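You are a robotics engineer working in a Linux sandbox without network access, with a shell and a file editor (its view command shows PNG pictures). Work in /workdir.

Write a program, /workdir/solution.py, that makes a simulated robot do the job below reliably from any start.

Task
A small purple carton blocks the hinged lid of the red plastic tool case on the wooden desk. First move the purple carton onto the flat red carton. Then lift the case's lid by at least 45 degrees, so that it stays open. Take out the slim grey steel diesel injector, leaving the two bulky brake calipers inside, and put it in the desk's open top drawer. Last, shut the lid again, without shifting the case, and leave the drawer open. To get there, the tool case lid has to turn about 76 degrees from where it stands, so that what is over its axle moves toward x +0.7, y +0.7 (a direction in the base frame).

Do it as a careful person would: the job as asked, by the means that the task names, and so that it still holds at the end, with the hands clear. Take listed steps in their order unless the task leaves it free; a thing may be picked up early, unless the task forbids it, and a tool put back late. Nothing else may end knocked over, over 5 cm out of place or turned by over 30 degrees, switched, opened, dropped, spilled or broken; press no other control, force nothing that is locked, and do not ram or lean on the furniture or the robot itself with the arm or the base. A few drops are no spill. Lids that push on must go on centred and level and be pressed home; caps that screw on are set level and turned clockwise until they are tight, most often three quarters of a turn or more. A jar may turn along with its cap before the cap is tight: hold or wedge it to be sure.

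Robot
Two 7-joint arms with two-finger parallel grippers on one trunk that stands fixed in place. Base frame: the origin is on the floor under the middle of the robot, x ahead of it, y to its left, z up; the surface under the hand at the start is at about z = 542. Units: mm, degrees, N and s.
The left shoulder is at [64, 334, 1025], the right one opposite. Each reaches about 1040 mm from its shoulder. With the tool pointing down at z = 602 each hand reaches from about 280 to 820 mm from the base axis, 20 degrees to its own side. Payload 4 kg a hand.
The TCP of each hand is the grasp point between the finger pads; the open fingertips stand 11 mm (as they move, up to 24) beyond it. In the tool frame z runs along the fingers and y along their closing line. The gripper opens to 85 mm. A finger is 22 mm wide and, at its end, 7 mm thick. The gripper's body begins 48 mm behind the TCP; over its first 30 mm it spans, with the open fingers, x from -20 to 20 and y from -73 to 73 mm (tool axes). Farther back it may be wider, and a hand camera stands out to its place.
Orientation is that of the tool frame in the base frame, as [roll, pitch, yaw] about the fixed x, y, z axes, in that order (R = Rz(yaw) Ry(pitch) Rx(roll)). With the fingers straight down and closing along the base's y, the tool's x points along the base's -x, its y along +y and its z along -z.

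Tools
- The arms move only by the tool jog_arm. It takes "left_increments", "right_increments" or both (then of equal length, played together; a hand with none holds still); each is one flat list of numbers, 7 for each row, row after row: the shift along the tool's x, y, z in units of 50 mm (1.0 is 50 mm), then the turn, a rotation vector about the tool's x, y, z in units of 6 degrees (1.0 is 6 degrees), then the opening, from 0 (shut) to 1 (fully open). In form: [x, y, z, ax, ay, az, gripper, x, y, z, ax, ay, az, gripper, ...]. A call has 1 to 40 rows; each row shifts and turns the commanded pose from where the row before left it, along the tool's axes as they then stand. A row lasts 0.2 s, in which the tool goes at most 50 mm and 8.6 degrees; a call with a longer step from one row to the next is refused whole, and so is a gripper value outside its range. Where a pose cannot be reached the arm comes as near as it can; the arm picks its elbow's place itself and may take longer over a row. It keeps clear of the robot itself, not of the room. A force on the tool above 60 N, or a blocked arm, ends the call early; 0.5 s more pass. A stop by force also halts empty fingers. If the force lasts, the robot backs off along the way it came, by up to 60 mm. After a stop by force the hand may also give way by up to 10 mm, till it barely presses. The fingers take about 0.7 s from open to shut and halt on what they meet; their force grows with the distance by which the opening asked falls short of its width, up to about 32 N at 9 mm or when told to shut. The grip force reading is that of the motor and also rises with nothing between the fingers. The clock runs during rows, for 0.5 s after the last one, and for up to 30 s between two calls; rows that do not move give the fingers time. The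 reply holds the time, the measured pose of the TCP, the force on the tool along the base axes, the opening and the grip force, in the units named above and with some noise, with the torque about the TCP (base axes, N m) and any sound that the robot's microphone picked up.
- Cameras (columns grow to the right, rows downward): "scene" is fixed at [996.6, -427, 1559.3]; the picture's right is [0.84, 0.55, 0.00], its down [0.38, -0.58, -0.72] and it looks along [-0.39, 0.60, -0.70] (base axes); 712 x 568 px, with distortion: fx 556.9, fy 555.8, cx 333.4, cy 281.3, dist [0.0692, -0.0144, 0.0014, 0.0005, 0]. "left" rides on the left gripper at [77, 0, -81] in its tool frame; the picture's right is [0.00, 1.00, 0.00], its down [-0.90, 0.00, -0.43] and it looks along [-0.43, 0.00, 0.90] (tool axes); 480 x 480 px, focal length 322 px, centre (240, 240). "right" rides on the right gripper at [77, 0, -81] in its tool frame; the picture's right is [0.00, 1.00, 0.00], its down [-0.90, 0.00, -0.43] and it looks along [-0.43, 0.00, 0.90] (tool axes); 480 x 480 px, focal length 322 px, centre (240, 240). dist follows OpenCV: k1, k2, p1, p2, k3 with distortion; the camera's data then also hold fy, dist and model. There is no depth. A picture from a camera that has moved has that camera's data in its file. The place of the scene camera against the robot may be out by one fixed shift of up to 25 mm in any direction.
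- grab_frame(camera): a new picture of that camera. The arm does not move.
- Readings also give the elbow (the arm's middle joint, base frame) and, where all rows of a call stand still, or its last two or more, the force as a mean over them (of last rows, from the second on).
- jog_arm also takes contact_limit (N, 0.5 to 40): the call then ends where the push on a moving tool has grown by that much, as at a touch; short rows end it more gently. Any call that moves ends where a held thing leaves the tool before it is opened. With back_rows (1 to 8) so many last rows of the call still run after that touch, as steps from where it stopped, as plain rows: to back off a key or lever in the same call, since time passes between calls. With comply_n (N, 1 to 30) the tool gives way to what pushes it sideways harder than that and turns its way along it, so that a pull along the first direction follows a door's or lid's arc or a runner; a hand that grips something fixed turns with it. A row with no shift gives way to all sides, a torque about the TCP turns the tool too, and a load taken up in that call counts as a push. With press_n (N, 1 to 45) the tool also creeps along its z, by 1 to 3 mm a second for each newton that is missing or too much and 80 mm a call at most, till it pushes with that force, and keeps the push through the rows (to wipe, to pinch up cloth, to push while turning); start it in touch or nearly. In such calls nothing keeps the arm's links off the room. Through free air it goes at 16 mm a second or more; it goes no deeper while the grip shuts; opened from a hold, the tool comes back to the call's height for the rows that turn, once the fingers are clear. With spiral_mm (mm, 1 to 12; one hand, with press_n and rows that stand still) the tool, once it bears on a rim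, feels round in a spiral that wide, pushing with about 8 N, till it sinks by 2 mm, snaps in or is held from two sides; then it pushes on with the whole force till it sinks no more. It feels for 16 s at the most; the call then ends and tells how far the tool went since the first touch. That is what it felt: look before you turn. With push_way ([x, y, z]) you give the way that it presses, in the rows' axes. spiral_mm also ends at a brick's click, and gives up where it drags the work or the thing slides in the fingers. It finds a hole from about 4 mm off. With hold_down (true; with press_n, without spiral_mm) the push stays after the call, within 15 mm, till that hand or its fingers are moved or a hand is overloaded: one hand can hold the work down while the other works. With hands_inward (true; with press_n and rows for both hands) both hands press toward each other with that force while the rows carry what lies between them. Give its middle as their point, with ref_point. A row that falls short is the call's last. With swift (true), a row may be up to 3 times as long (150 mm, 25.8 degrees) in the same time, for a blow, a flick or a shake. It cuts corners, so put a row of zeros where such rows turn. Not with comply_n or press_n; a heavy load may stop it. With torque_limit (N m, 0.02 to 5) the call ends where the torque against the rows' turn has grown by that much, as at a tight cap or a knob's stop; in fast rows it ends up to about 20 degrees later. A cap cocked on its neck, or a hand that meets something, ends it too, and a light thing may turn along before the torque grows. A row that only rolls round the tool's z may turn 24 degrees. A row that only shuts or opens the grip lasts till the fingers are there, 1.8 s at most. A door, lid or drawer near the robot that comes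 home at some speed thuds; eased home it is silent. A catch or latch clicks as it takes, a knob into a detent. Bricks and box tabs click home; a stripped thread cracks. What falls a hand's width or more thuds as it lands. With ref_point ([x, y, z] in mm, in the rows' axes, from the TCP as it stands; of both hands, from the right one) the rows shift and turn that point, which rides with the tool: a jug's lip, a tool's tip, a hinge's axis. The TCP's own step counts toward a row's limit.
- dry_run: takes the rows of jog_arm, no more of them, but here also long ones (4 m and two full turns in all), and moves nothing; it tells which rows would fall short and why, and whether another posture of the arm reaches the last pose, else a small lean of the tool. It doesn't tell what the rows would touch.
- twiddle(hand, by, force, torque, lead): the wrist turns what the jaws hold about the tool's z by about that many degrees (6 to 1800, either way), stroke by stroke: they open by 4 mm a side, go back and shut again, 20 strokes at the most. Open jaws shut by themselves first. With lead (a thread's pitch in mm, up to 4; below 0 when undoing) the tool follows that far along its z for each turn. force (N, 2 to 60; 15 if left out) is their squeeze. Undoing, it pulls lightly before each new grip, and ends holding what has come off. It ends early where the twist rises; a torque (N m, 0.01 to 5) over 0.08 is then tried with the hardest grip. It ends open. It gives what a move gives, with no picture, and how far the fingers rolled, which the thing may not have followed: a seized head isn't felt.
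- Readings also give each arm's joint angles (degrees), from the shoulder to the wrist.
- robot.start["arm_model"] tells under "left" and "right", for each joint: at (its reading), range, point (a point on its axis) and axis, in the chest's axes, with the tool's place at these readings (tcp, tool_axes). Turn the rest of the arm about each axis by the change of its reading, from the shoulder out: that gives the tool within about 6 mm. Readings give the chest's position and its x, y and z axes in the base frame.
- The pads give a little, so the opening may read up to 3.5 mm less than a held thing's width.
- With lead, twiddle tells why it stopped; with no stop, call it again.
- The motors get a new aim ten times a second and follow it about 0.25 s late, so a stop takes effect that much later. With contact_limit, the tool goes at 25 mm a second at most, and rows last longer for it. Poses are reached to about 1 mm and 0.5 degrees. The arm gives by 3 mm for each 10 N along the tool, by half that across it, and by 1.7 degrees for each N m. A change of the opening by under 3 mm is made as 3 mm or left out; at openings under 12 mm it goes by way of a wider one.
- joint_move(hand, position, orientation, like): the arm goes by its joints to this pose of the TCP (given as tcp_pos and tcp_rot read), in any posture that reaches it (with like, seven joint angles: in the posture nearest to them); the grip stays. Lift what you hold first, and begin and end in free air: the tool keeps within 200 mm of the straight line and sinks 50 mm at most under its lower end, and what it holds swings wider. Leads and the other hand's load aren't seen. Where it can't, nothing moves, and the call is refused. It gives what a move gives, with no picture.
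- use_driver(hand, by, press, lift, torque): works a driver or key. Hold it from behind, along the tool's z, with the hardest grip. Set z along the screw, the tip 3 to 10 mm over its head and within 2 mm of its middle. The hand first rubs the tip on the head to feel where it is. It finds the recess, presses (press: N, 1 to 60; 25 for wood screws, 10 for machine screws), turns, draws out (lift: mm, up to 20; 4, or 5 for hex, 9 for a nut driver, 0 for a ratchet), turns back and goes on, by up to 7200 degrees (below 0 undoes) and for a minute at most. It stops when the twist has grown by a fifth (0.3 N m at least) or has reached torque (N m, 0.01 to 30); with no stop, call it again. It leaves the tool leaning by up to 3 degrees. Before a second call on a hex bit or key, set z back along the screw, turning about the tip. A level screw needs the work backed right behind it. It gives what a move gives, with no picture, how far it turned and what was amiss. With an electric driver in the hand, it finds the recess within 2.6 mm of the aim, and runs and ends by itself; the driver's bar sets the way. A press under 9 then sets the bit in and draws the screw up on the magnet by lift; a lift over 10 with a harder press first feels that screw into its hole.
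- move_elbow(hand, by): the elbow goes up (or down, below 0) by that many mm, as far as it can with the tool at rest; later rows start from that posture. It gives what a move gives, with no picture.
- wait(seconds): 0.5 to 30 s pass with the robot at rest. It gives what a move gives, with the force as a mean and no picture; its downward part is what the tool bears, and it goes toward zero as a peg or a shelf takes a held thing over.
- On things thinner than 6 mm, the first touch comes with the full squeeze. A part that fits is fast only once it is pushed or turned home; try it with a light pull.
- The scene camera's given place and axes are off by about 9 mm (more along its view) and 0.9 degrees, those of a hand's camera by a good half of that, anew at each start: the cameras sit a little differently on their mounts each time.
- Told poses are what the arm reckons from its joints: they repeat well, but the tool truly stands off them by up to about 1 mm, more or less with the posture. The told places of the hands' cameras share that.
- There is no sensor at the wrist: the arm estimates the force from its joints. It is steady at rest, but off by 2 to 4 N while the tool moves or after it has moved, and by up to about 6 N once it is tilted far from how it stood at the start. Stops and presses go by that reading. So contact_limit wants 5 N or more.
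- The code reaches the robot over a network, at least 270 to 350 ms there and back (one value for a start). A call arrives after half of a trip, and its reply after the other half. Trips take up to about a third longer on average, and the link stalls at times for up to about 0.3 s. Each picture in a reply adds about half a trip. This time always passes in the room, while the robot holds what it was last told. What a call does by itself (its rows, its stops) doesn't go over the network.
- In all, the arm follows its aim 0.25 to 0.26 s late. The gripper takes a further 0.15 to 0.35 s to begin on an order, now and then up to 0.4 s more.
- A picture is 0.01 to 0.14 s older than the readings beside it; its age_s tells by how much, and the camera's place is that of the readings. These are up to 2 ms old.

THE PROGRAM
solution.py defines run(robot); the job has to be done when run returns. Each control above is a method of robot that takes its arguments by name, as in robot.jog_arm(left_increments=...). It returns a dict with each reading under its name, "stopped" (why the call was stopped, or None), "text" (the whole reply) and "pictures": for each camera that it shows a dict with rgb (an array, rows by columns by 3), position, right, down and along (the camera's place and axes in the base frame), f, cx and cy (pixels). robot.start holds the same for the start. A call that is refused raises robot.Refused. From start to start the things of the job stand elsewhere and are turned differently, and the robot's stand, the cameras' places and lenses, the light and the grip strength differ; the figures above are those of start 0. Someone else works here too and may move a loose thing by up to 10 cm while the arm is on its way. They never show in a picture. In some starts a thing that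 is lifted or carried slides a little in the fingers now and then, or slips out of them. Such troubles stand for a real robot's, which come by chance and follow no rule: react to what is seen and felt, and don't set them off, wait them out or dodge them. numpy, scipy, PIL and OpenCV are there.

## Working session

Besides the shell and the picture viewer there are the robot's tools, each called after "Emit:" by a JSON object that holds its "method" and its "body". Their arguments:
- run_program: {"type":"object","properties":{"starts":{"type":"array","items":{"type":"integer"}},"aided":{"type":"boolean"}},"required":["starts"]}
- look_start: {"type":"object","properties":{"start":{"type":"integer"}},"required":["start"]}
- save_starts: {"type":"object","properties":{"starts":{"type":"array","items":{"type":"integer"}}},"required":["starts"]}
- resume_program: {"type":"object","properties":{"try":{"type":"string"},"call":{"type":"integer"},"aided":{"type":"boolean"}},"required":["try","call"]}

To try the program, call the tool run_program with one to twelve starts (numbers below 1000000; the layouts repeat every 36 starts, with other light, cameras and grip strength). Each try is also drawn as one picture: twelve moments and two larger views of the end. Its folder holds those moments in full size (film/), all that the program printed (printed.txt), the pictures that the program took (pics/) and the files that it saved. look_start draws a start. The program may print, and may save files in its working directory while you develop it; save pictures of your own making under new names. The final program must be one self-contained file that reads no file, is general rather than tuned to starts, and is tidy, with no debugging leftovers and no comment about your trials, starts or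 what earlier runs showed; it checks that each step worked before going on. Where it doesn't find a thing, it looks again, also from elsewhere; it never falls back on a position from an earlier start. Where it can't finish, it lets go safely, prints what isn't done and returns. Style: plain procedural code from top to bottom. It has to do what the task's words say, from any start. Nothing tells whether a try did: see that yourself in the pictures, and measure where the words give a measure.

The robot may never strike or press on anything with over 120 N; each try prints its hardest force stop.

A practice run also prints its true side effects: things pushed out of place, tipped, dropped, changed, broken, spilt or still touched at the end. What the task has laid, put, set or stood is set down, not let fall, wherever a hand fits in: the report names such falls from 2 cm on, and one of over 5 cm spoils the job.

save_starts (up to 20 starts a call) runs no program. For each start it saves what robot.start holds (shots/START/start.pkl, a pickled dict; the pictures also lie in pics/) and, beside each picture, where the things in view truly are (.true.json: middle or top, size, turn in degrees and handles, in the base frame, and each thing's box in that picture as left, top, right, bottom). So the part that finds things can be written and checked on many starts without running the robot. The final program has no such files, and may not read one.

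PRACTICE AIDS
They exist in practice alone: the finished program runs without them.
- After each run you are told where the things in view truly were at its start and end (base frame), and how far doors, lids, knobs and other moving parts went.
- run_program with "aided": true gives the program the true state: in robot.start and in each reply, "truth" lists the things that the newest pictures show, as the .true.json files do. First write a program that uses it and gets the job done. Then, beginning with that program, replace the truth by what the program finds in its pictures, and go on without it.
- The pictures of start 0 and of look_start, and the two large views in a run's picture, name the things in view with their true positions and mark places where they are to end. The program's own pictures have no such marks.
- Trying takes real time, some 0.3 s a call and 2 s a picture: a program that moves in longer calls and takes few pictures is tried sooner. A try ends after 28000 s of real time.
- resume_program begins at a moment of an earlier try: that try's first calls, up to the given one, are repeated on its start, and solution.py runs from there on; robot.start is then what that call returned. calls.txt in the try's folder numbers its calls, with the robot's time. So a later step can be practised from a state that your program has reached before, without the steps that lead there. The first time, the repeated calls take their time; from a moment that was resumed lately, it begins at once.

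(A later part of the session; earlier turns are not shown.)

View /workdir/runs/013_start47/film.png

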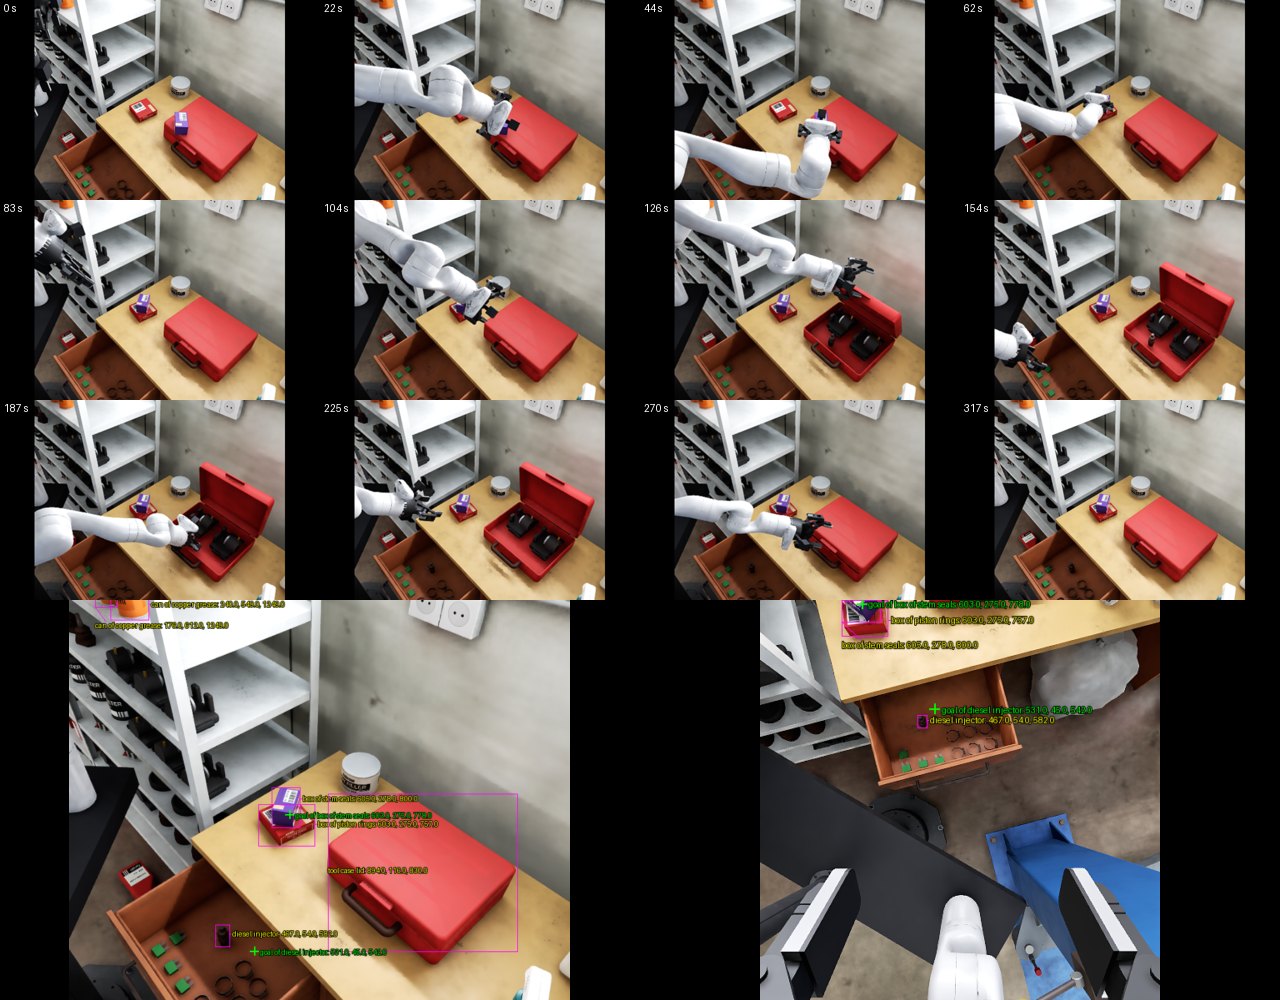

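Emit:
{"method": "run_program", "body": {"starts": [75,78,79,80,81,84,85,86,88,101,103,107], "aided": true}}

```text
start 75: the program ran to its end; ended at 357 s after 142 calls; force stops 0; side effects: none; picture: runs/014_start75/film.png
truly, at the start (base frame, mm): box of stem seals middle [885.0, 22.0, 864.0], turned 15.0 degrees; box of piston rings middle [611.0, 106.0, 757.0], turned -149.0 degrees; tool case lid middle [875.0, -15.0, 830.0], turned to -0.0 degrees (shut 0.0, open 105.0); wooden desk top drawer top [531.0, 45.0, 542.0], turned -45.0 degrees; brake caliper middle [356.0, 454.0, 957.0], turned -45.0 degrees; can of copper grease middle [240.0, 549.0, 1249.0], turned -44.0 degrees
truly, at the end (base frame, mm): box of stem seals middle [613.0, 106.0, 800.0], turned 17.0 degrees; box of piston rings middle [611.0, 106.0, 757.0], turned -149.0 degrees; tool case lid middle [875.0, -15.0, 830.0], turned to -0.0 degrees (shut 0.0, open 105.0); diesel injector middle [449.0, 33.0, 582.0], turned 15.0 degrees; wooden desk top drawer top [531.0, 45.0, 542.0], turned -45.0 degrees; can of copper grease middle [240.0, 549.0, 1249.0], turned -44.0 degrees; can of copper grease middle [176.0, 612.0, 1249.0], turned -43.0 degrees
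truly, parts that move: tool case lid turns from 0 (shut) to 105 (open) degrees: -0 at the start, -0 to 77.8 on the way, -0 at the end; second spray bottle trigger turns from 0 (shut) to 20 (open) degrees: -0 at the start, -0 to -0 on the way, -0 at the end; wooden desk top drawer slides from 0 (shut) to 332 (open) mm: 260 at the start, 260 to 260 on the way, 260 at the end; spray bottle trigger turns from 0 (shut) to 20 (open) degrees: -0 at the start, -0 to -0 on the way, -0 at the end

start 78: the program ran to its end; ended at 322 s after 113 calls; force stops 0; side effects: none; picture: runs/014_start78/film.png
truly, at the start (base frame, mm): box of stem seals middle [568.0, -733.0, 864.0], turned 119.0 degrees; box of piston rings middle [599.0, -356.0, 757.0], turned 76.0 degrees; tool case lid middle [659.0, -636.0, 830.0], turned to -0.0 degrees (shut 0.0, open 105.0); wooden desk top drawer top [458.0, -394.0, 542.0], turned -90.0 degrees; can of copper grease middle [608.0, 168.0, 1249.0], turned -89.0 degrees; brake caliper middle [622.0, 19.0, 957.0], turned -90.0 degrees; brake caliper middle [622.0, 170.0, 957.0], turned -89.0 degrees; brake caliper middle [622.0, 321.0, 957.0], turned -93.0 degrees
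truly, at the end (base frame, mm): box of stem seals middle [599.0, -356.0, 800.0], turned 119.0 degrees; box of piston rings middle [599.0, -356.0, 757.0], turned 76.0 degrees; tool case lid middle [659.0, -636.0, 830.0], turned to -0.0 degrees (shut 0.0, open 105.0); diesel injector middle [398.0, -340.0, 582.0], turned -60.0 degrees; wooden desk top drawer top [458.0, -394.0, 542.0], turned -90.0 degrees; can of copper grease middle [608.0, 168.0, 1249.0], turned -89.0 degrees; can of copper grease middle [607.0, 258.0, 1249.0], turned -88.0 degrees
truly, parts that move: tool case lid turns from 0 (shut) to 105 (open) degrees: -0 at the start, -0 to 77.4 on the way, -0 at the end; second spray bottle trigger turns from 0 (shut) to 20 (open) degrees: -0 at the start, -0 to -0 on the way, -0 at the end; spray bottle trigger turns from 0 (shut) to 20 (open) degrees: -0 at the start, -0 to -0 on the way, -0 at the end; wooden desk top drawer slides from 0 (shut) to 332 (open) mm: 260 at the start, 260 to 260 on the way, 260 at the end

start 79: the program ran to its end; ended at 400 s after 147 calls; force stops 0; side effects: none; picture: runs/014_start79/film.png
truly, at the start (base frame, mm): box of stem seals middle [854.0, 58.0, 864.0], turned -51.0 degrees; box of piston rings middle [754.0, 226.0, 757.0], turned -69.0 degrees; tool case lid middle [934.0, 67.0, 830.0], turned to -0.0 degrees (shut 0.0, open 105.0); wooden desk top drawer top [673.0, 45.0, 542.0], turned -45.0 degrees; can of copper grease middle [382.0, 549.0, 1249.0], turned -44.0 degrees; brake caliper middle [497.0, 454.0, 957.0], turned -45.0 degrees; can of copper grease middle [318.0, 612.0, 1249.0], turned -43.0 degrees; brake caliper middle [390.0, 560.0, 957.0], turned -44.0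 degrees
truly, at the end (base frame, mm): box of stem seals middle [751.0, 224.0, 800.0], turned 9.0 degrees; box of piston rings middle [754.0, 226.0, 757.0], turned -69.0 degrees; tool case lid middle [943.0, 84.0, 830.0], turned to -0.0 degrees (shut 0.0, open 105.0); wooden desk top drawer top [673.0, 45.0, 542.0], turned -45.0 degrees
truly, parts that move: tool case lid turns from 0 (shut) to 105 (open) degrees: -0 at the start, -0 to 0.2 on the way, -0 at the end; wooden desk top drawer slides from 0 (shut) to 332 (open) mm: 260 at the start, 260 to 260 on the way, 260 at the end; wooden desk bottom drawer slides from 0 (shut) to 332 (open) mm: 0 at the start, 0 to 0 on the way, 0 at the end; second spray bottle trigger turns from 0 (shut) to 20 (open) degrees: -0 at the start, -0 to -0 on the way, -0 at the end

start 80: the program ran to its end; ended at 276 s after 103 calls; force stops 0; side effects: none; picture: runs/014_start80/film.png
truly, at the start (base frame, mm): box of stem seals middle [852.0, -668.0, 864.0], turned 147.0 degrees; box of piston rings middle [774.0, -330.0, 757.0], turned -120.0 degrees; tool case lid middle [842.0, -600.0, 830.0], turned to -0.0 degrees (shut 0.0, open 105.0); wooden desk top drawer top [557.0, -394.0, 542.0], turned -90.0 degrees; can of copper grease middle [708.0, 168.0, 1249.0], turned -89.0 degrees; brake caliper middle [722.0, 19.0, 957.0], turned -90.0 degrees; can of copper grease middle [707.0, 258.0, 1249.0], turned -88.0 degrees; brake caliper middle [722.0, 170.0, 957.0], turned -89.0 degrees
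truly, at the end (base frame, mm): box of stem seals middle [774.0, -330.0, 800.0], turned 146.0 degrees; box of piston rings middle [774.0, -330.0, 757.0], turned -120.0 degrees; tool case lid middle [842.0, -600.0, 830.0], turned to -0.0 degrees (shut 0.0, open 105.0); diesel injector middle [482.0, -341.0, 582.0], turned 0.0 degrees; wooden desk top drawer top [558.0, -394.0, 542.0], turned -90.0 degrees
truly, parts that move: tool case lid turns from 0 (shut) to 105 (open) degrees: -0 at the start, -0 to 77 on the way, -0 at the end; second spray bottle trigger turns from 0 (shut) to 20 (open) degrees: -0 at the start, -0 to -0 on the way, -0 at the end; wooden desk top drawer slides from 0 (shut) to 332 (open) mm: 260 at the start, 260 to 260 on the way, 260 at the end; wooden desk bottom drawer slides from 0 (shut) to 332 (open) mm: 0 at the start, 0 to 0 on the way, 0 at the end

start 81: the program ran to its end; ended at 129 s after 46 calls; force stops 0; side effects: none; picture: runs/014_start81/film.png
truly, at the start (base frame, mm): box of stem seals middle [762.0, 145.0, 864.0], turned -139.0 degrees; box of piston rings middle [578.0, 207.0, 757.0], turned 106.0 degrees; tool case lid middle [835.0, 57.0, 830.0], turned to -0.0 degrees (shut 0.0, open 105.0); wooden desk top drawer top [567.0, 80.0, 542.0], turned -45.0 degrees; brake caliper middle [391.0, 489.0, 957.0], turned -45.0 degrees; can of copper grease middle [276.0, 584.0, 1249.0], turned -44.0 degrees; brake caliper middle [284.0, 595.0, 957.0], turned -44.0 degrees
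truly, at the end (base frame, mm): box of stem seals middle [762.0, 145.0, 864.0], turned -139.0 degrees; box of piston rings middle [578.0, 207.0, 757.0], turned 106.0 degrees; tool case lid middle [835.0, 57.0, 830.0], turned to -0.0 degrees (shut 0.0, open 105.0); wooden desk top drawer top [567.0, 80.0, 542.0], turned -45.0 degrees; can of copper grease middle [276.0, 584.0, 1249.0], turned -44.0 degrees; second spray bottle trigger middle [996.0, -224.0, 965.0], turned to -0.0 degrees (shut 0.0, open 20.0); brake caliper middle [391.0, 489.0, 957.0], turned -45.0 degrees
truly, parts that move: tool case lid turns from 0 (shut) to 105 (open) degrees: -0 at the start, -0 to -0 on the way, -0 at the end; second spray bottle trigger turns from 0 (shut) to 20 (open) degrees: -0 at the start, -0 to -0 on the way, -0 at the end

start 84: the program ran to its end; ended at 293 s after 107 calls; force stops 0; side effects: none; picture: runs/014_start84/film.png
truly, at the start (base frame, mm): box of stem seals middle [812.0, 16.0, 864.0], turned -4.0 degrees; box of piston rings middle [476.0, 225.0, 757.0], turned 47.0 degrees; tool case lid middle [797.0, 63.0, 830.0], turned to -0.0 degrees (shut 0.0, open 105.0); wooden desk top drawer top [531.0, 45.0, 542.0], turned -45.0 degrees; brake caliper middle [356.0, 454.0, 957.0], turned -45.0 degrees; can of copper grease middle [240.0, 549.0, 1249.0], turned -44.0 degrees
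truly, at the end (base frame, mm): box of stem seals middle [477.0, 225.0, 800.0], turned 26.0 degrees; box of piston rings middle [476.0, 226.0, 757.0], turned 47.0 degrees; tool case lid middle [797.0, 63.0, 830.0], turned to -0.0 degrees (shut 0.0, open 105.0); diesel injector middle [442.0, 41.0, 582.0], turned 0.0 degrees; wooden desk top drawer top [531.0, 45.0, 542.0], turned -45.0 degrees; can of copper grease middle [240.0, 549.0, 1249.0], turned -44.0 degrees; can of copper grease middle [176.0, 612.0, 1249.0], turned -43.0 degrees
truly, parts that move: tool case lid turns from 0 (shut) to 105 (open) degrees: -0 at the start, -0 to 77.4 on the way, -0 at the end; wooden desk top drawer slides from 0 (shut) to 332 (open) mm: 260 at the start, 260 to 260 on the way, 260 at the end; second spray bottle trigger turns from 0 (shut) to 20 (open) degrees: -0 at the start, -0 to -0 on the way, -0 at the end

start 85: the program ran to its end; ended at 316 s after 119 calls; force stops 0; side effects: none; picture: runs/014_start85/film.png
truly, at the start (base frame, mm): box of stem seals middle [769.0, -65.0, 864.0], turned -75.0 degrees; box of piston rings middle [537.0, 142.0, 757.0], turned 31.0 degrees; tool case lid middle [826.0, -22.0, 830.0], turned to -0.0 degrees (shut 0.0, open 105.0); wooden desk top drawer top [567.0, 9.0, 542.0], turned -45.0 degrees; brake caliper middle [391.0, 418.0, 957.0], turned -45.0 degrees; can of copper grease middle [276.0, 513.0, 1249.0], turned -44.0 degrees
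truly, at the end (base frame, mm): box of stem seals middle [543.0, 140.0, 800.0], turned -1.0 degrees; box of piston rings middle [537.0, 142.0, 757.0], turned 31.0 degrees; tool case lid middle [826.0, -22.0, 830.0], turned to -0.0 degrees (shut 0.0, open 105.0); diesel injector middle [471.0, 15.0, 582.0], turned 91.0 degrees; wooden desk top drawer top [567.0, 9.0, 542.0], turned -45.0 degrees; can of copper grease middle [276.0, 513.0, 1249.0], turned -44.0 degrees
truly, parts that move: tool case lid turns from 0 (shut) to 105 (open) degrees: -0 at the start, -0 to 77.4 on the way, -0 at the end; second spray bottle trigger turns from 0 (shut) to 20 (open) degrees: -0 at the start, -0 to -0 on the way, -0 at the end; wooden desk top drawer slides from 0 (shut) to 332 (open) mm: 260 at the start, 260 to 260 on the way, 260 at the end; spray bottle trigger turns from 0 (shut) to 20 (open) degrees: -0 at the start, -0 to -0 on the way, -0 at the end

start 86: the program ran to its end; ended at 284 s after 108 calls; force stops 0; side effects: none; picture: runs/014_start86/film.png
truly, at the start (base frame, mm): box of stem seals middle [832.0, -17.0, 864.0], turned -22.0 degrees; box of piston rings middle [535.0, 131.0, 757.0], turned -178.0 degrees; tool case lid middle [843.0, 65.0, 830.0], turned to -0.0 degrees (shut 0.0, open 105.0); wooden desk top drawer top [531.0, 45.0, 542.0], turned -45.0 degrees; brake caliper middle [356.0, 454.0, 957.0], turned -45.0 degrees; can of copper grease middle [240.0, 549.0, 1249.0], turned -44.0 degrees
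truly, at the end (base frame, mm): box of stem seals middle [537.0, 130.0, 800.0], turned -22.0 degrees; box of piston rings middle [535.0, 131.0, 757.0], turned -178.0 degrees; tool case lid middle [843.0, 65.0, 830.0], turned to -0.0 degrees (shut 0.0, open 105.0); diesel injector middle [465.0, 21.0, 582.0], turned 29.0 degrees; wooden desk top drawer top [531.0, 45.0, 542.0], turned -45.0 degrees; can of copper grease middle [240.0, 549.0, 1249.0], turned -44.0 degrees; can of copper grease middle [176.0, 612.0, 1249.0], turned -43.0 degrees
truly, parts that move: tool case lid turns from 0 (shut) to 105 (open) degrees: -0 at the start, -0 to 77.8 on the way, -0 at the end; second spray bottle trigger turns from 0 (shut) to 20 (open) degrees: -0 at the start, -0 to -0 on the way, -0 at the end; wooden desk top drawer slides from 0 (shut) to 332 (open) mm: 260 at the start, 260 to 260 on the way, 260 at the end; spray bottle trigger turns from 0 (shut) to 20 (open) degrees: -0 at the start, -0 to -0 on the way, -0 at the end

start 88: the program ran to its end; ended at 273 s after 106 calls; force stops 0; side effects: none; picture: runs/014_start88/film.png
truly, at the start (base frame, mm): box of stem seals middle [756.0, 57.0, 864.0], turned 31.0 degrees; box of piston rings middle [528.0, 283.0, 757.0], turned -16.0 degrees; tool case lid middle [869.0, -8.0, 830.0], turned to -0.0 degrees (shut 0.0, open 105.0); wooden desk top drawer top [531.0, 45.0, 542.0], turned -45.0 degrees; brake caliper middle [356.0, 454.0, 957.0], turned -45.0 degrees; brake caliper middle [249.0, 560.0, 957.0], turned -44.0 degrees
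truly, at the end (base frame, mm): box of stem seals middle [527.0, 285.0, 800.0], turned 31.0 degrees; box of piston rings middle [528.0, 283.0, 757.0], turned -16.0 degrees; tool case lid middle [869.0, -8.0, 830.0], turned to -0.0 degrees (shut 0.0, open 105.0); diesel injector middle [461.0, 28.0, 582.0], turned 45.0 degrees; wooden desk top drawer top [531.0, 45.0, 542.0], turned -45.0 degrees
truly, parts that move: tool case lid turns from 0 (shut) to 105 (open) degrees: -0 at the start, -0 to 77.9 on the way, -0 at the end; second spray bottle trigger turns from 0 (shut) to 20 (open) degrees: -0 at the start, -0 to -0 on the way, -0 at the end; wooden desk top drawer slides from 0 (shut) to 332 (open) mm: 260 at the start, 260 to 260 on the way, 260 at the end; spray bottle trigger turns from 0 (shut) to 20 (open) degrees: -0 at the start, -0 to -0 on the way, -0 at the end

start 101: the program ran to its end; ended at 1193 s after 515 calls; force stops 0; side effects: none; picture: runs/014_start101/film.png
truly, at the start (base frame, mm): box of stem seals middle [853.0, 141.0, 864.0], turned 35.0 degrees; box of piston rings middle [641.0, 174.0, 757.0], turned -52.0 degrees; tool case lid middle [915.0, 137.0, 830.0], turned to -0.0 degrees (shut 0.0, open 105.0); wooden desk top drawer top [567.0, 80.0, 542.0], turned -45.0 degrees; brake caliper middle [391.0, 489.0, 957.0], turned -45.0 degrees; can of copper grease middle [276.0, 584.0, 1249.0], turned -44.0 degrees
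truly, at the end (base frame, mm): box of stem seals middle [641.0, 174.0, 800.0], turned 34.0 degrees; box of piston rings middle [641.0, 174.0, 757.0], turned -52.0 degrees; tool case lid middle [1004.0, 226.0, 930.0], turned to 76.0 degrees (shut 0.0, open 105.0); diesel injector middle [845.0, 109.0, 785.0], turned 45.0 degrees; wooden desk top drawer top [567.0, 80.0, 542.0], turned -45.0 degrees; tool case middle [899.0, 121.0, 770.0], turned -45.0 degrees; brake caliper middle [903.0, 221.0, 782.0], turned 45.0 degrees; can of copper grease middle [276.0, 584.0, 1249.0], turned -44.0 degrees; rusty caliper middle [995.0, 115.0, 782.0], turned 45.0 degrees; can of copper grease middle [212.0, 647.0, 1249.0], turned -43.0 degrees; second spray bottle trigger middle [996.0, -224.0, 965.0], turned to -0.0 degrees (shut 0.0, open 20.0); wooden desk top drawer middle [534.0, 48.0, 593.0], slid to 260.0 (shut 0.0, open 332.0); spray bottle middle [1011.0, -191.0, 875.0], turned 65.0 degrees
truly, parts that move: tool case lid turns from 0 (shut) to 105 (open) degrees: -0 at the start, -0 to 76 on the way, 76 at the end; second spray bottle trigger turns from 0 (shut) to 20 (open) degrees: -0 at the start, -0 to -0 on the way, -0 at the end; spray bottle trigger turns from 0 (shut) to 20 (open) degrees: -0 at the start, -0 to -0 on the way, -0 at the end; wooden desk top drawer slides from 0 (shut) to 332 (open) mm: 260 at the start, 260 to 260 on the way, 260 at the end

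start 103: the program ran to its end; ended at 366 s after 132 calls; force stops 0; side effects: none; picture: runs/014_start103/film.png
truly, at the start (base frame, mm): box of stem seals middle [773.0, -487.0, 864.0], turned 127.0 degrees; box of piston rings middle [602.0, -229.0, 757.0], turned -20.0 degrees; tool case lid middle [706.0, -550.0, 830.0], turned to -0.0 degrees (shut 0.0, open 105.0); wooden desk top drawer top [407.0, -344.0, 542.0], turned -90.0 degrees; brake caliper middle [572.0, 69.0, 957.0], turned -90.0 degrees; can of copper grease middle [558.0, 218.0, 1249.0], turned -89.0 degrees; brake caliper middle [572.0, 220.0, 957.0], turned -89.0 degrees
truly, at the end (base frame, mm): box of stem seals middle [602.0, -228.0, 800.0], turned 141.0 degrees; box of piston rings middle [602.0, -229.0, 757.0], turned -20.0 degrees; tool case lid middle [706.0, -550.0, 830.0], turned to -0.0 degrees (shut 0.0, open 105.0); diesel injector middle [343.0, -274.0, 582.0], turned -60.0 degrees; wooden desk top drawer top [408.0, -344.0, 542.0], turned -90.0 degrees; can of copper grease middle [557.0, 308.0, 1249.0], turned -88.0 degrees
truly, parts that move: tool case lid turns from 0 (shut) to 105 (open) degrees: -0 at the start, -0 to 77.5 on the way, -0 at the end; second spray bottle trigger turns from 0 (shut) to 20 (open) degrees: -0 at the start, -0 to -0 on the way, -0 at the end; spray bottle trigger turns from 0 (shut) to 20 (open) degrees: -0 at the start, -0 to -0 on the way, -0 at the end; wooden desk top drawer slides from 0 (shut) to 332 (open) mm: 260 at the start, 260 to 260 on the way, 260 at the end; wooden desk bottom drawer slides from 0 (shut) to 332 (open) mm: 0 at the start, 0 to 0 on the way, 0 at the end

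start 107: the program ran to its end; ended at 347 s after 125 calls; force stops 0; side effects: none; picture: runs/014_start107/film.png
truly, at the start (base frame, mm): box of stem seals middle [895.0, 106.0, 864.0], turned -59.0 degrees; box of piston rings middle [689.0, 179.0, 757.0], turned 12.0 degrees; tool case lid middle [911.0, 20.0, 830.0], turned to -0.0 degrees (shut 0.0, open 105.0); wooden desk top drawer top [567.0, 80.0, 542.0], turned -45.0 degrees; brake caliper middle [391.0, 489.0, 957.0], turned -45.0 degrees; can of copper grease middle [276.0, 584.0, 1249.0], turned -44.0 degrees
truly, at the end (base frame, mm): box of stem seals middle [693.0, 181.0, 800.0], turned -5.0 degrees; box of piston rings middle [689.0, 179.0, 757.0], turned 12.0 degrees; tool case lid middle [911.0, 20.0, 830.0], turned to -0.0 degrees (shut 0.0, open 105.0); diesel injector middle [496.0, 88.0, 582.0], turned 15.0 degrees; wooden desk top drawer top [567.0, 80.0, 542.0], turned -45.0 degrees; can of copper grease middle [276.0, 584.0, 1249.0], turned -44.0 degrees; can of copper grease middle [212.0, 647.0, 1249.0], turned -43.0 degrees
truly, parts that move: tool case lid turns from 0 (shut) to 105 (open) degrees: -0 at the start, -0 to 78.2 on the way, -0 at the end; second spray bottle trigger turns from 0 (shut) to 20 (open) degrees: -0 at the start, -0 to -0 on the way, -0 at the end; wooden desk top drawer slides from 0 (shut) to 332 (open) mm: 260 at the start, 260 to 260 on the way, 260 at the end; wooden desk bottom drawer slides from 0 (shut) to 332 (open) mm: 0 at the start, 0 to 0 on the way, 0 at the end; spray bottle trigger turns from 0 (shut) to 20 (open) degrees: -0 at the start, -0 to -0 on the way, -0 at the end
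```

```bash
cd /workdir && for s in 81 ; do echo == $s; grep -E "^V |Trouble|done|cpu|heard|STOP" runs/014_start$s/printed.txt | cut -c1-200 | head -40; done; echo == 79;  grep -vE "joi [lr]" runs/014_start79/printed.txt | cut -c1-190 | head -90
```

```text
== 81
V drawer 209 [6.1 0.1 0. ]
V mount False 0 [ 2.4 -2.8  0. ]
V mount False 0 [ 2.4 -2.8  0. ]
Trouble while finding the desk and the tool case: the tool case cannot be measured.
V drawer 215 [4.9 5.7 0. ]
V mount False 0 [-2.1 -9.5  0. ]
V mount False 0 [-2.1 -9.5  0. ]
Trouble while finding the desk and the tool case: the tool case cannot be measured.
V drawer 215 [5.6 7.  0. ]
V mount False 0 [-2.1 -9.3  0. ]
V mount False 0 [-2.1 -9.3  0. ]
Trouble while finding the desk and the tool case: the tool case cannot be measured.
Not done: finding the desk and the tool case; moving the purple carton onto the red one; opening the lid; putting the injector in the drawer; shutting the lid; putting the hands away.
cpu 8
== 79
1 pic right survey:842
2 pic left survey:842
V drawer 219 [8.4 1.4 0. ]
5 pic right survey:851>calibrate:827
6 t17 jog r survey:851>calibrate:829 [ 789  -67 1049] F [-0.1  0.9 -1.6] o 85.2 0.0 err 0.3 dq 1.6 
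7 pic right survey:851>calibrate:830
8 t21 jog r survey:851>calibrate:829 [ 789  -66 1049] F [-0.3  1.1 -0.3] o 85.2 0.0 err 0.2 dq 0.3 
9 pic right survey:851>calibrate:830
V mount True [ 0.02 -1.39 -3.87 -0.41 -0.17  0.05] [0.3 0.2 0. ]
11 pic right survey:852>look_at:407
V drawer 217 [4.8 2.8 0. ]
V see_red [754. 226. 758.] off [-0.4 -0.   0.5] 
13 pic right move_carton:1017>locate:868>look_at:407
V see_red [753. 225. 758.] off [-0.7 -1.3  0.5] 
15 pic right move_carton:1018>locate:868>look_at:407
V see_purple [854.  57. 864.] off [ 0.5 -0.7  0. ] 
20 pic left move_carton:1022>pick:920>calibrate:827
21 t52 jog l move_carton:1022>pick:920>calibrate:829 [ 749   18 1049] F [1.8 0.  0.7] o 85.2 0.1 err 0.5 dq 0.6 
22 pic left move_carton:1022>pick:920>calibrate:830
23 t56 jog l move_carton:1022>pick:920>calibrate:829 [ 749   17 1049] F [ 1.2 -1.9  0.9] o 85.2 0.0 err 1.0 dq 1.2 
24 pic left move_carton:1022>pick:920>calibrate:830
V mount True [-1.85  2.62 -4.34 -0.52  0.01 -0.3 ] [-0.6  0.5  0. ]
27 t66 jog l move_carton:1022>pick:922 [834  82 924] F [ 2.5 -1.9  2.2] o 85.2 0.0 err 1.3 dq 0.8 
28 pic left move_carton:1022>pick:923
V see_purple [856.  56. 864.] off [ 1.7 -2.1  0. ] 
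29 t70 jog l move_carton:1022>pick:926 [846  67 874] F [ 2.  -0.8  0.8] o 85.2 0.1 err 1.1 dq 0.7 
30 pic left move_carton:1022>pick:927
V see_purple [856.  56. 864.] off [ 1.9 -2.4  0. ] 
31 t72 jog l move_carton:1022>pick:928>set_grip:353 [846  67 874] F [ 1.7 -1.   1.6] o 49.2 9.8 err 0.2 dq 0.1 
32 t74 jog l move_carton:1022>pick:930 [846  68 905] F [ 1.8 -1.5 -2.4] o 49.2 9.7 err 0.6 dq 0.5 
33 t76 jog l move_carton:1023>place_carton:1001>carry:941 [739 222 906] F [ 1.3 -1.   1.8] o 49.2 9.7 err 0.6 dq 2.4 
34 pic left move_carton:1023>place_carton:1004
35 t78 jog l move_carton:1023>place_carton:1001>carry:941 [739 222 838] F [ 2.6 -0.5  0.3] o 49.2 9.7 err 0.5 dq 1.0 
36 pic left move_carton:1023>place_carton:1004
37 t84 jog l move_carton:1023>place_carton:1011>set_down:912>feel:347 [740 222 813] F [ 1.7 -0.8  0.9] o 49.2 10.2 err 29.3 dq 4.6 STOP stopped in row 20 (left hand): the force on the tool c
38 t86 jog l move_carton:1023>place_carton:1011>set_down:912>feel:347 [740 222 812] F [ 0.4 -1.   1.2] o 49.2 9.7 err 54.6 dq 6.7 STOP stopped in row 5 (left hand): the force on the tool cha
39 t88 jog l move_carton:1023>place_carton:1011>set_down:914>set_grip:353 [740 222 812] F [ 0.9 -1.1  0.6] o 85.2 0.0 err 0.1 dq 0.0 
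40 t90 jog l move_carton:1023>place_carton:1012 [705 217 931] F [ 2.6 -0.5  1.3] o 85.2 0.0 err 1.0 dq 0.2 
43 pic left move_carton:1017>locate:868>look_at:407
V see_red [755. 227. 758.] off [1.1 0.5 0.5] 
45 pic left move_carton:1018>locate:868>look_at:407
V see_purple [752. 225. 800.] off [1.4 0.6 0. ] 
48 t108 jog l open_lid:1068 [821 -15 856] F [ 2.9 -0.7  0. ] o 85.2 0.1 err 0.5 dq 0.2 
49 t112 jog l open_lid:1069>feel:347 [832  -4 854] F [ 1.9 -0.8  1.5] o 85.2 0.0 err 1.2 dq 0.6 
50 t116 jog l open_lid:1070 [830  -4 864] F [ 4.2 -5.8 -9.3] o 85.2 0.7 err 20.0 dq 1.4 
51 t118 jog l open_lid:1073 [835  19 863] F [-1.  -1.  -2.7] o 85.2 0.2 err 98.8 dq 6.4 STOP stopped in row 6 (left hand): the arm was blocked (hand on something outside); the commanded pose
Trouble while opening the lid: the lid is held fast.
52 t122 jog l let_go:1254 [781  10 911] F [ 2.9 -1.   2. ] o 85.2 0.0 err 1.5 dq 0.3 
54 t125 jog l open_lid:1068 [821 -15 856] F [ 2.4 -0.9 -0.8] o 85.2 0.0 err 1.3 dq 0.6 
55 t128 jog l open_lid:1069>feel:347 [832  -3 855] F [ 2.7 -1.7  1.1] o 85.2 0.0 err 0.5 dq 1.2 
56 t132 jog l open_lid:1070 [833  -3 883] F [ 1.3 -0.1  0.3] o 85.2 0.0 err 1.5 dq 0.2 
57 t134 jog l open_lid:1073 [850  14 962] F [ 3.7 -1.9  2.3] o 85.2 0.0 err 1.6 dq 0.8 
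58 t137 jog l open_lid:1073 [ 882   47 1025] F [ 1.2 -0.9 -0.5] o 85.2 0.0 err 0.7 dq 1.0 
59 t139 jog l open_lid:1073 [ 927   91 1074] F [ 2.5 -0.1  1. ] o 85.2 0.0 err 0.9 dq 0.9 
60 t141 jog l open_lid:1073 [ 980  143 1101] F [2.5 0.  0.7] o 85.2 0.1 err 1.0 dq 0.6 
61 t143 jog l open_lid:1076 [ 913  118 1123] F [ 2.8 -1.6  1.6] o 85.2 0.1 err 0.9 dq 1.6 
65 pic left open_lid:1077>measure_lid:879>look_at:407
V lid 0.0 -0.0
70 t172 jog l open_lid:1068 [820 -15 855] F [ 5.3 -0.6  0.3] o 85.2 0.1 err 0.5 dq 0.5 
71 t175 jog l open_lid:1069>feel:347 [834  -2 856] F [ 3.1 -2.6  0.9] o 85.2 0.1 err 0.9 dq 0.6 
72 t179 jog l open_lid:1070 [834  -1 883] F [ 3.6 -1.3  1.4] o 85.2 0.0 err 0.7 dq 0.7 
73 t181 jog l open_lid:1073 [853  18 963] F [ 2.8 -3.   1.8] o 85.2 0.1 err 1.1 dq 0.7 
74 t183 jog l open_lid:1073 [ 886   51 1029] F [ 3.5 -2.6  1.7] o 85.2 0.0 err 0.8 dq 0.4 
75 t185 jog l open_lid:1073 [ 934   97 1077] F [ 2.1 -1.8 -0.5] o 85.2 0.1 err 0.9 dq 0.4 
76 t187 jog l open_lid:1073 [ 989  153 1101] F [ 3.4 -2.2  1.2] o 85.2 0.1 err 0.8 dq 1.0 
77 t189 jog l open_lid:1076 [ 923  128 1125] F [ 3.7 -2.7  1.7] o 85.2 0.0 err 1.3 dq 1.5 
81 pic left open_lid:1077>measure_lid:879>look_at:407
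V lid 0.0 -0.0
86 t219 jog l open_lid:1068 [820 -15 855] F [ 2.9 -1.4  1.7] o 85.2 0.0 err 0.2 dq 0.1 
87 t222 jog l open_lid:1069>feel:347 [835  -1 855] F [ 3.6 -1.7 -0.1] o 85.2 0.1 err 0.5 dq 0.2 
88 t226 jog l open_lid:1070 [836   0 883] F [ 2.9 -1.9  3. ] o 85.2 0.0 err 0.3 dq 0.4 
89 t228 jog l open_lid:1073 [852  17 960] F [ 2.5 -0.4  1.6] o 85.2 0.0 err 1.0 dq 0.3 
90 t230 jog l open_lid:1073 [ 884   48 1023] F [ 3.2 -1.8  1.8] o 85.2 0.1 err 0.7 dq 0.3 
91 t232 jog l open_lid:1073 [ 928   92 1072] F [0.6 0.  1.7] o 85.2 0.0 err 0.6 dq 0.3 
92 t234 jog l open_lid:1073 [ 980  145 1096] F [ 3.4 -1.6  1.1] o 85.2 0.1 err 1.2 dq 0.5 
93 t237 jog l open_lid:1076 [ 913  117 1123] F [ 2.1  1.4 -0.6] o 85.2 0.1 err 1.1 dq 1.5 
97 pic left open_lid:1077>measure_lid:879>look_at:407
V lid 0.0 -0.0
Trouble while opening the lid: the lid does not stay open.
98 t254 jog l let_go:1254 [ 570   46 1158] F [3.4 1.9 0.5] o 85.2 0.1 err 0.9 dq 0.2 
103 t270 jog l open_lid:1068 [820 -15 855] F [ 2.9 -0.6  0.8] o 85.2 0.1 err 1.0 dq 0.3 
104 t274 jog l open_lid:1069>feel:347 [832  -4 856] F [ 2.1 -3.2  0.7] o 85.2 0.0 err 0.8 dq 0.2 
105 t277 jog l open_lid:1070 [834  -3 883] F [ 2.1 -2.6  0.3] o 85.2 0.1 err 1.2 dq 0.4 
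106 t280 jog l open_lid:1073 [850  15 960] F [ 3.4 -1.2  1.2] o 85.2 0.0 err 0.4 dq 0.9 
107 t282 jog l open_lid:1073 [ 883   47 1026] F [ 2.7 -1.1  1.6] o 85.2 0.0 err 0.5 dq 0.5 
108 t284 jog l open_lid:1073 [ 926   91 1074] F [ 1.9 -0.8  1.1] o 85.2 0.0 err 0.6 dq 0.6 
109 t286 jog l open_lid:1073 [ 980  144 1101] F [ 2.4 -2.2  1.9] o 85.2 0.1 err 0.3 dq 0.5 
110 t288 jog l open_lid:1076 [ 912  117 1123] F [ 5.7 -1.3  2.1] o 85.2 0.1 err 1.4 dq 1.7 
114 pic left open_lid:1077>measure_lid:879>look_at:407
V lid 0.0 -0.0
```

```bash
cd /workdir && for s in 101 ; do echo == $s; grep -E "^V |Trouble|done|cpu|heard|STOP" runs/014_start$s/printed.txt | cut -c1-200 | head -40; done; cat rp.py vis.py
```

```text
== 101
V drawer 221 [ 1.1 11.   0. ]
V mount True [-0.32 -3.62 10.18  0.07  0.04 -0.32] [-1.7 -0.3  0. ]
V drawer 214 [5.5 1.8 0. ]
V see_red [640. 174. 758.] off [-0.9 -0.1  0.5] 
V see_red [641. 174. 758.] off [0.4 0.2 0.5] 
V see_purple [854. 143. 864.] off [0.7 2.1 0. ] 
V see_purple [891.  93. 864.] off [2.5 1.2 0. ] 
V see_red [642. 174. 758.] off [0.6 0.4 0.5] 
V see_purple [890.  93. 864.] off [1.7 0.9 0. ] 
V see_purple [891.  93. 864.] off [2.6 1.3 0. ] 
V see_purple [890.  93. 864.] off [2.5 1.  0. ] 
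35 t74 jog r move_carton:1023>place_carton:1011>set_down:912>feel:347 [628 165 809] F [-1.6  2.2  1.8] o 49.3 12.4 err 25.3 dq 2.7 STOP stopped in row 25 (right hand): the force on the tool changed by
36 t76 jog r move_carton:1023>place_carton:1011>set_down:912>feel:347 [627 165 808] F [-1.9  1.2  2.7] o 49.3 12.6 err 54.6 dq 6.6 STOP stopped in row 4 (right hand): the force on the tool changed by 
V see_red [642. 174. 758.] off [0.5 0.4 0.5] 
V see_purple [642. 174. 800.] off [0.7 0.1 0. ] 
V mount True [ 1.51 -5.69 -2.63  0.03  0.63 -0.43] [-0.  -1.9  0. ]
V lid 75.5 76.0
V see_injector [844. 111. 785.] off [-0.5  1.5  0.2] case [-194.   30.  -14.] yaw -13 tilt 1 true [-195.   29.  -14.] yaw 89 tilt 0
V follow_injector [846. 110. 785.] off [0.7 1.1 0.2] case [-194.   29.  -14.] yaw -13 tilt 1 true [-195.   29.  -14.] yaw 89 tilt 0
V follow_injector None off None  true [-195.   29.  -14.] yaw 89 tilt 0
V see_injector [846. 110. 785.] off [0.7 0.6 0.1] case [-194.   29.  -14.] yaw -16 tilt 0 true [-195.   29.  -14.] yaw 89 tilt 0
V follow_injector [846. 110. 785.] off [1.2 1.  0.1] case [-193.   29.  -14.] yaw -16 tilt 0 true [-195.   29.  -14.] yaw 89 tilt 0
V follow_injector None off None  true [-195.   29.  -14.] yaw 89 tilt 0
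V see_injector [846. 109. 785.] off [0.8 0.5 0.1] case [-194.   29.  -14.] yaw -17 tilt 0 true [-195.   29.  -14.] yaw 89 tilt 0
V follow_injector [846. 110. 785.] off [1.2 1.3 0.1] case [-193.   29.  -14.] yaw -17 tilt 0 true [-195.   29.  -14.] yaw 89 tilt 0
V follow_injector None off None  true [-195.   29.  -14.] yaw 89 tilt 0
V see_injector [846. 110. 785.] off [0.7 0.5 0.1] case [-194.   29.  -14.] yaw -17 tilt 0 true [-195.   29.  -14.] yaw 89 tilt 0
V follow_injector [846. 110. 785.] off [1.1 1.2 0.1] case [-193.   29.  -14.] yaw -17 tilt 0 true [-195.   29.  -14.] yaw 89 tilt 0
V follow_injector None off None  true [-195.   29.  -14.] yaw 89 tilt 0
V see_injector [846. 109. 785.] off [0.6 0.4 0.1] case [-194.   29.  -14.] yaw -48 tilt 0 true [-195.   29.  -14.] yaw 89 tilt 0
V follow_injector [846. 110. 785.] off [1.3 1.2 0.1] case [-193.   29.  -14.] yaw -48 tilt 0 true [-195.   29.  -14.] yaw 89 tilt 0
V follow_injector None off None  true [-195.   29.  -14.] yaw 89 tilt 0
V see_injector [846. 110. 785.] off [0.8 0.5 0.1] case [-194.   29.  -14.] yaw -18 tilt 1 true [-195.   29.  -14.] yaw 89 tilt 0
V follow_injector [846. 110. 785.] off [1.  1.  0.1] case [-194.   29.  -14.] yaw -18 tilt 1 true [-195.   29.  -14.] yaw 89 tilt 0
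V follow_injector None off None  true [-195.   29.  -14.] yaw 89 tilt 0
V see_injector [846. 110. 785.] off [0.7 0.5 0.1] case [-194.   29.  -14.] yaw -47 tilt 0 true [-195.   29.  -14.] yaw 89 tilt 0
V follow_injector [846. 110. 785.] off [1.2 1.4 0.1] case [-193.   29.  -14.] yaw -47 tilt 0 true [-195.   29.  -14.] yaw 89 tilt 0
V follow_injector None off None  true [-195.   29.  -14.] yaw 89 tilt 0
V see_injector [846. 109. 785.] off [1.  0.5 0.1] case [-194.   29.  -14.] yaw -17 tilt 0 true [-195.   29.  -14.] yaw 89 tilt 0
V follow_injector [847. 110. 785.] off [1.6 1.3 0.1] case [-193.   29.  -14.] yaw -17 tilt 0 true [-195.   29.  -14.] yaw 89 tilt 0
"""rp.py run cols width n n n ... -> /tmp/m.png"""
import sys,cv2
from dev import *
st,pics=runlog(sys.argv[1]);sel=sys.argv[4:]
ims=[]
for p in pics:
    if not sel or str(p['n']) in sel or any(not s.isdigit() and s in p['tag'] for s in sel):
        im=p['rgb'][...,::-1].copy();cv2.putText(im,'%d %s'%(p['n'],p['tag'][:50]),(3,12),0,.45,(0,255,255));ims.append(im)
mont(ims,'/tmp/m.png',int(sys.argv[2]),int(sys.argv[3]))
"""Offline access to the vision code."""
import types,glob,numpy as np,cv2,time,sys
np.set_printoptions(suppress=True,linewidth=200)
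from dev import *
import fake
m=fake.build('src/p2_vision.py')
def newjob(st):
    return types.SimpleNamespace(now=st,mounts={},desk=None,drawer_out=None,case=None,lid=0.,purple=None,red=None,calipers=[],opening=dict.fromkeys(m.HANDS,85.))
def view(job,p):
    job.now=p['now'];return m.make_view(job,p['hand'],p)
def T(p,n): return next((x for x in p['truth'] if x['name']==n and (n!='wooden desk top drawer' or 'top' in x)),None)
def truecase(p):
    l=T(p,'tool case lid');return np.array(l['pivot']),m.turn(m.UP,m.bearing(l['axis'])-90)
def truedesk(p):
    A=truecase(p)[1];return np.array(T(p,'wooden desk top drawer')['top'])*[1,1,0]+A@[18,235,0],A
def classes(v):
    im=np.zeros((480,480,3),np.uint8)
    for k,c in(('pale',(90,90,90)),('glare',(255,255,255)),('red',(0,0,255)),('brown',(0,80,160)),('wood',(80,220,240)),('carton',(255,160,200)),('purple',(255,0,128))): im[getattr(v,k)]=c
    im[v.hidden]=(0,100,0);return im
def bgr(v,gain=1): return np.clip(v.rgb[...,::-1]*gain,0,255).astype(np.uint8).copy()
def outline(im,v,pts,col=(0,255,0),sc=1):
    px=m.project(v,pts)
    if len(px)>2: cv2.polylines(im,[cv2.convexHull(np.round(((px+.5)*sc-.5)*16).astype(np.int32))],True,col,1,cv2.LINE_AA,4)
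def label(im,t): cv2.putText(im,str(t),(3,16),0,.55,(0,255,255),2);return im
RUNS=[d[5:] for d in sorted(glob.glob('runs/010_*')+glob.glob('runs/012_*'))]
def setup(r):
    st,pics=runlog(r);job=newjob(st)
    vs=[m.make_view(job,h,st['pictures'][h]) for h in m.HANDS]
    job.desk=m.see_desk(vs);job.drawer_out=m.see_drawer(job,vs);job.case=m.see_case(job,vs)
    for h in m.HANDS:
        P=[p for p in pics if 'calibrate' in p['tag'] and p['hand']==h]
        if P:
            job.lid=P[0]['job']['lid']
            if not m.fit_mount(job,h,[view(job,p) for p in P]): print('mount failed',r,h)
    job.lid=0.
    return job,pics
def boxerr(b,t,per):
    if b is None or t is None: return 'seen %s truth %s'%(b is not None,t is not None)
    return np.r_[b[0]-t['centre'],m.wrapped(m.bearing(b[1][:,0])-t['yaw'],per)].round(1)
```

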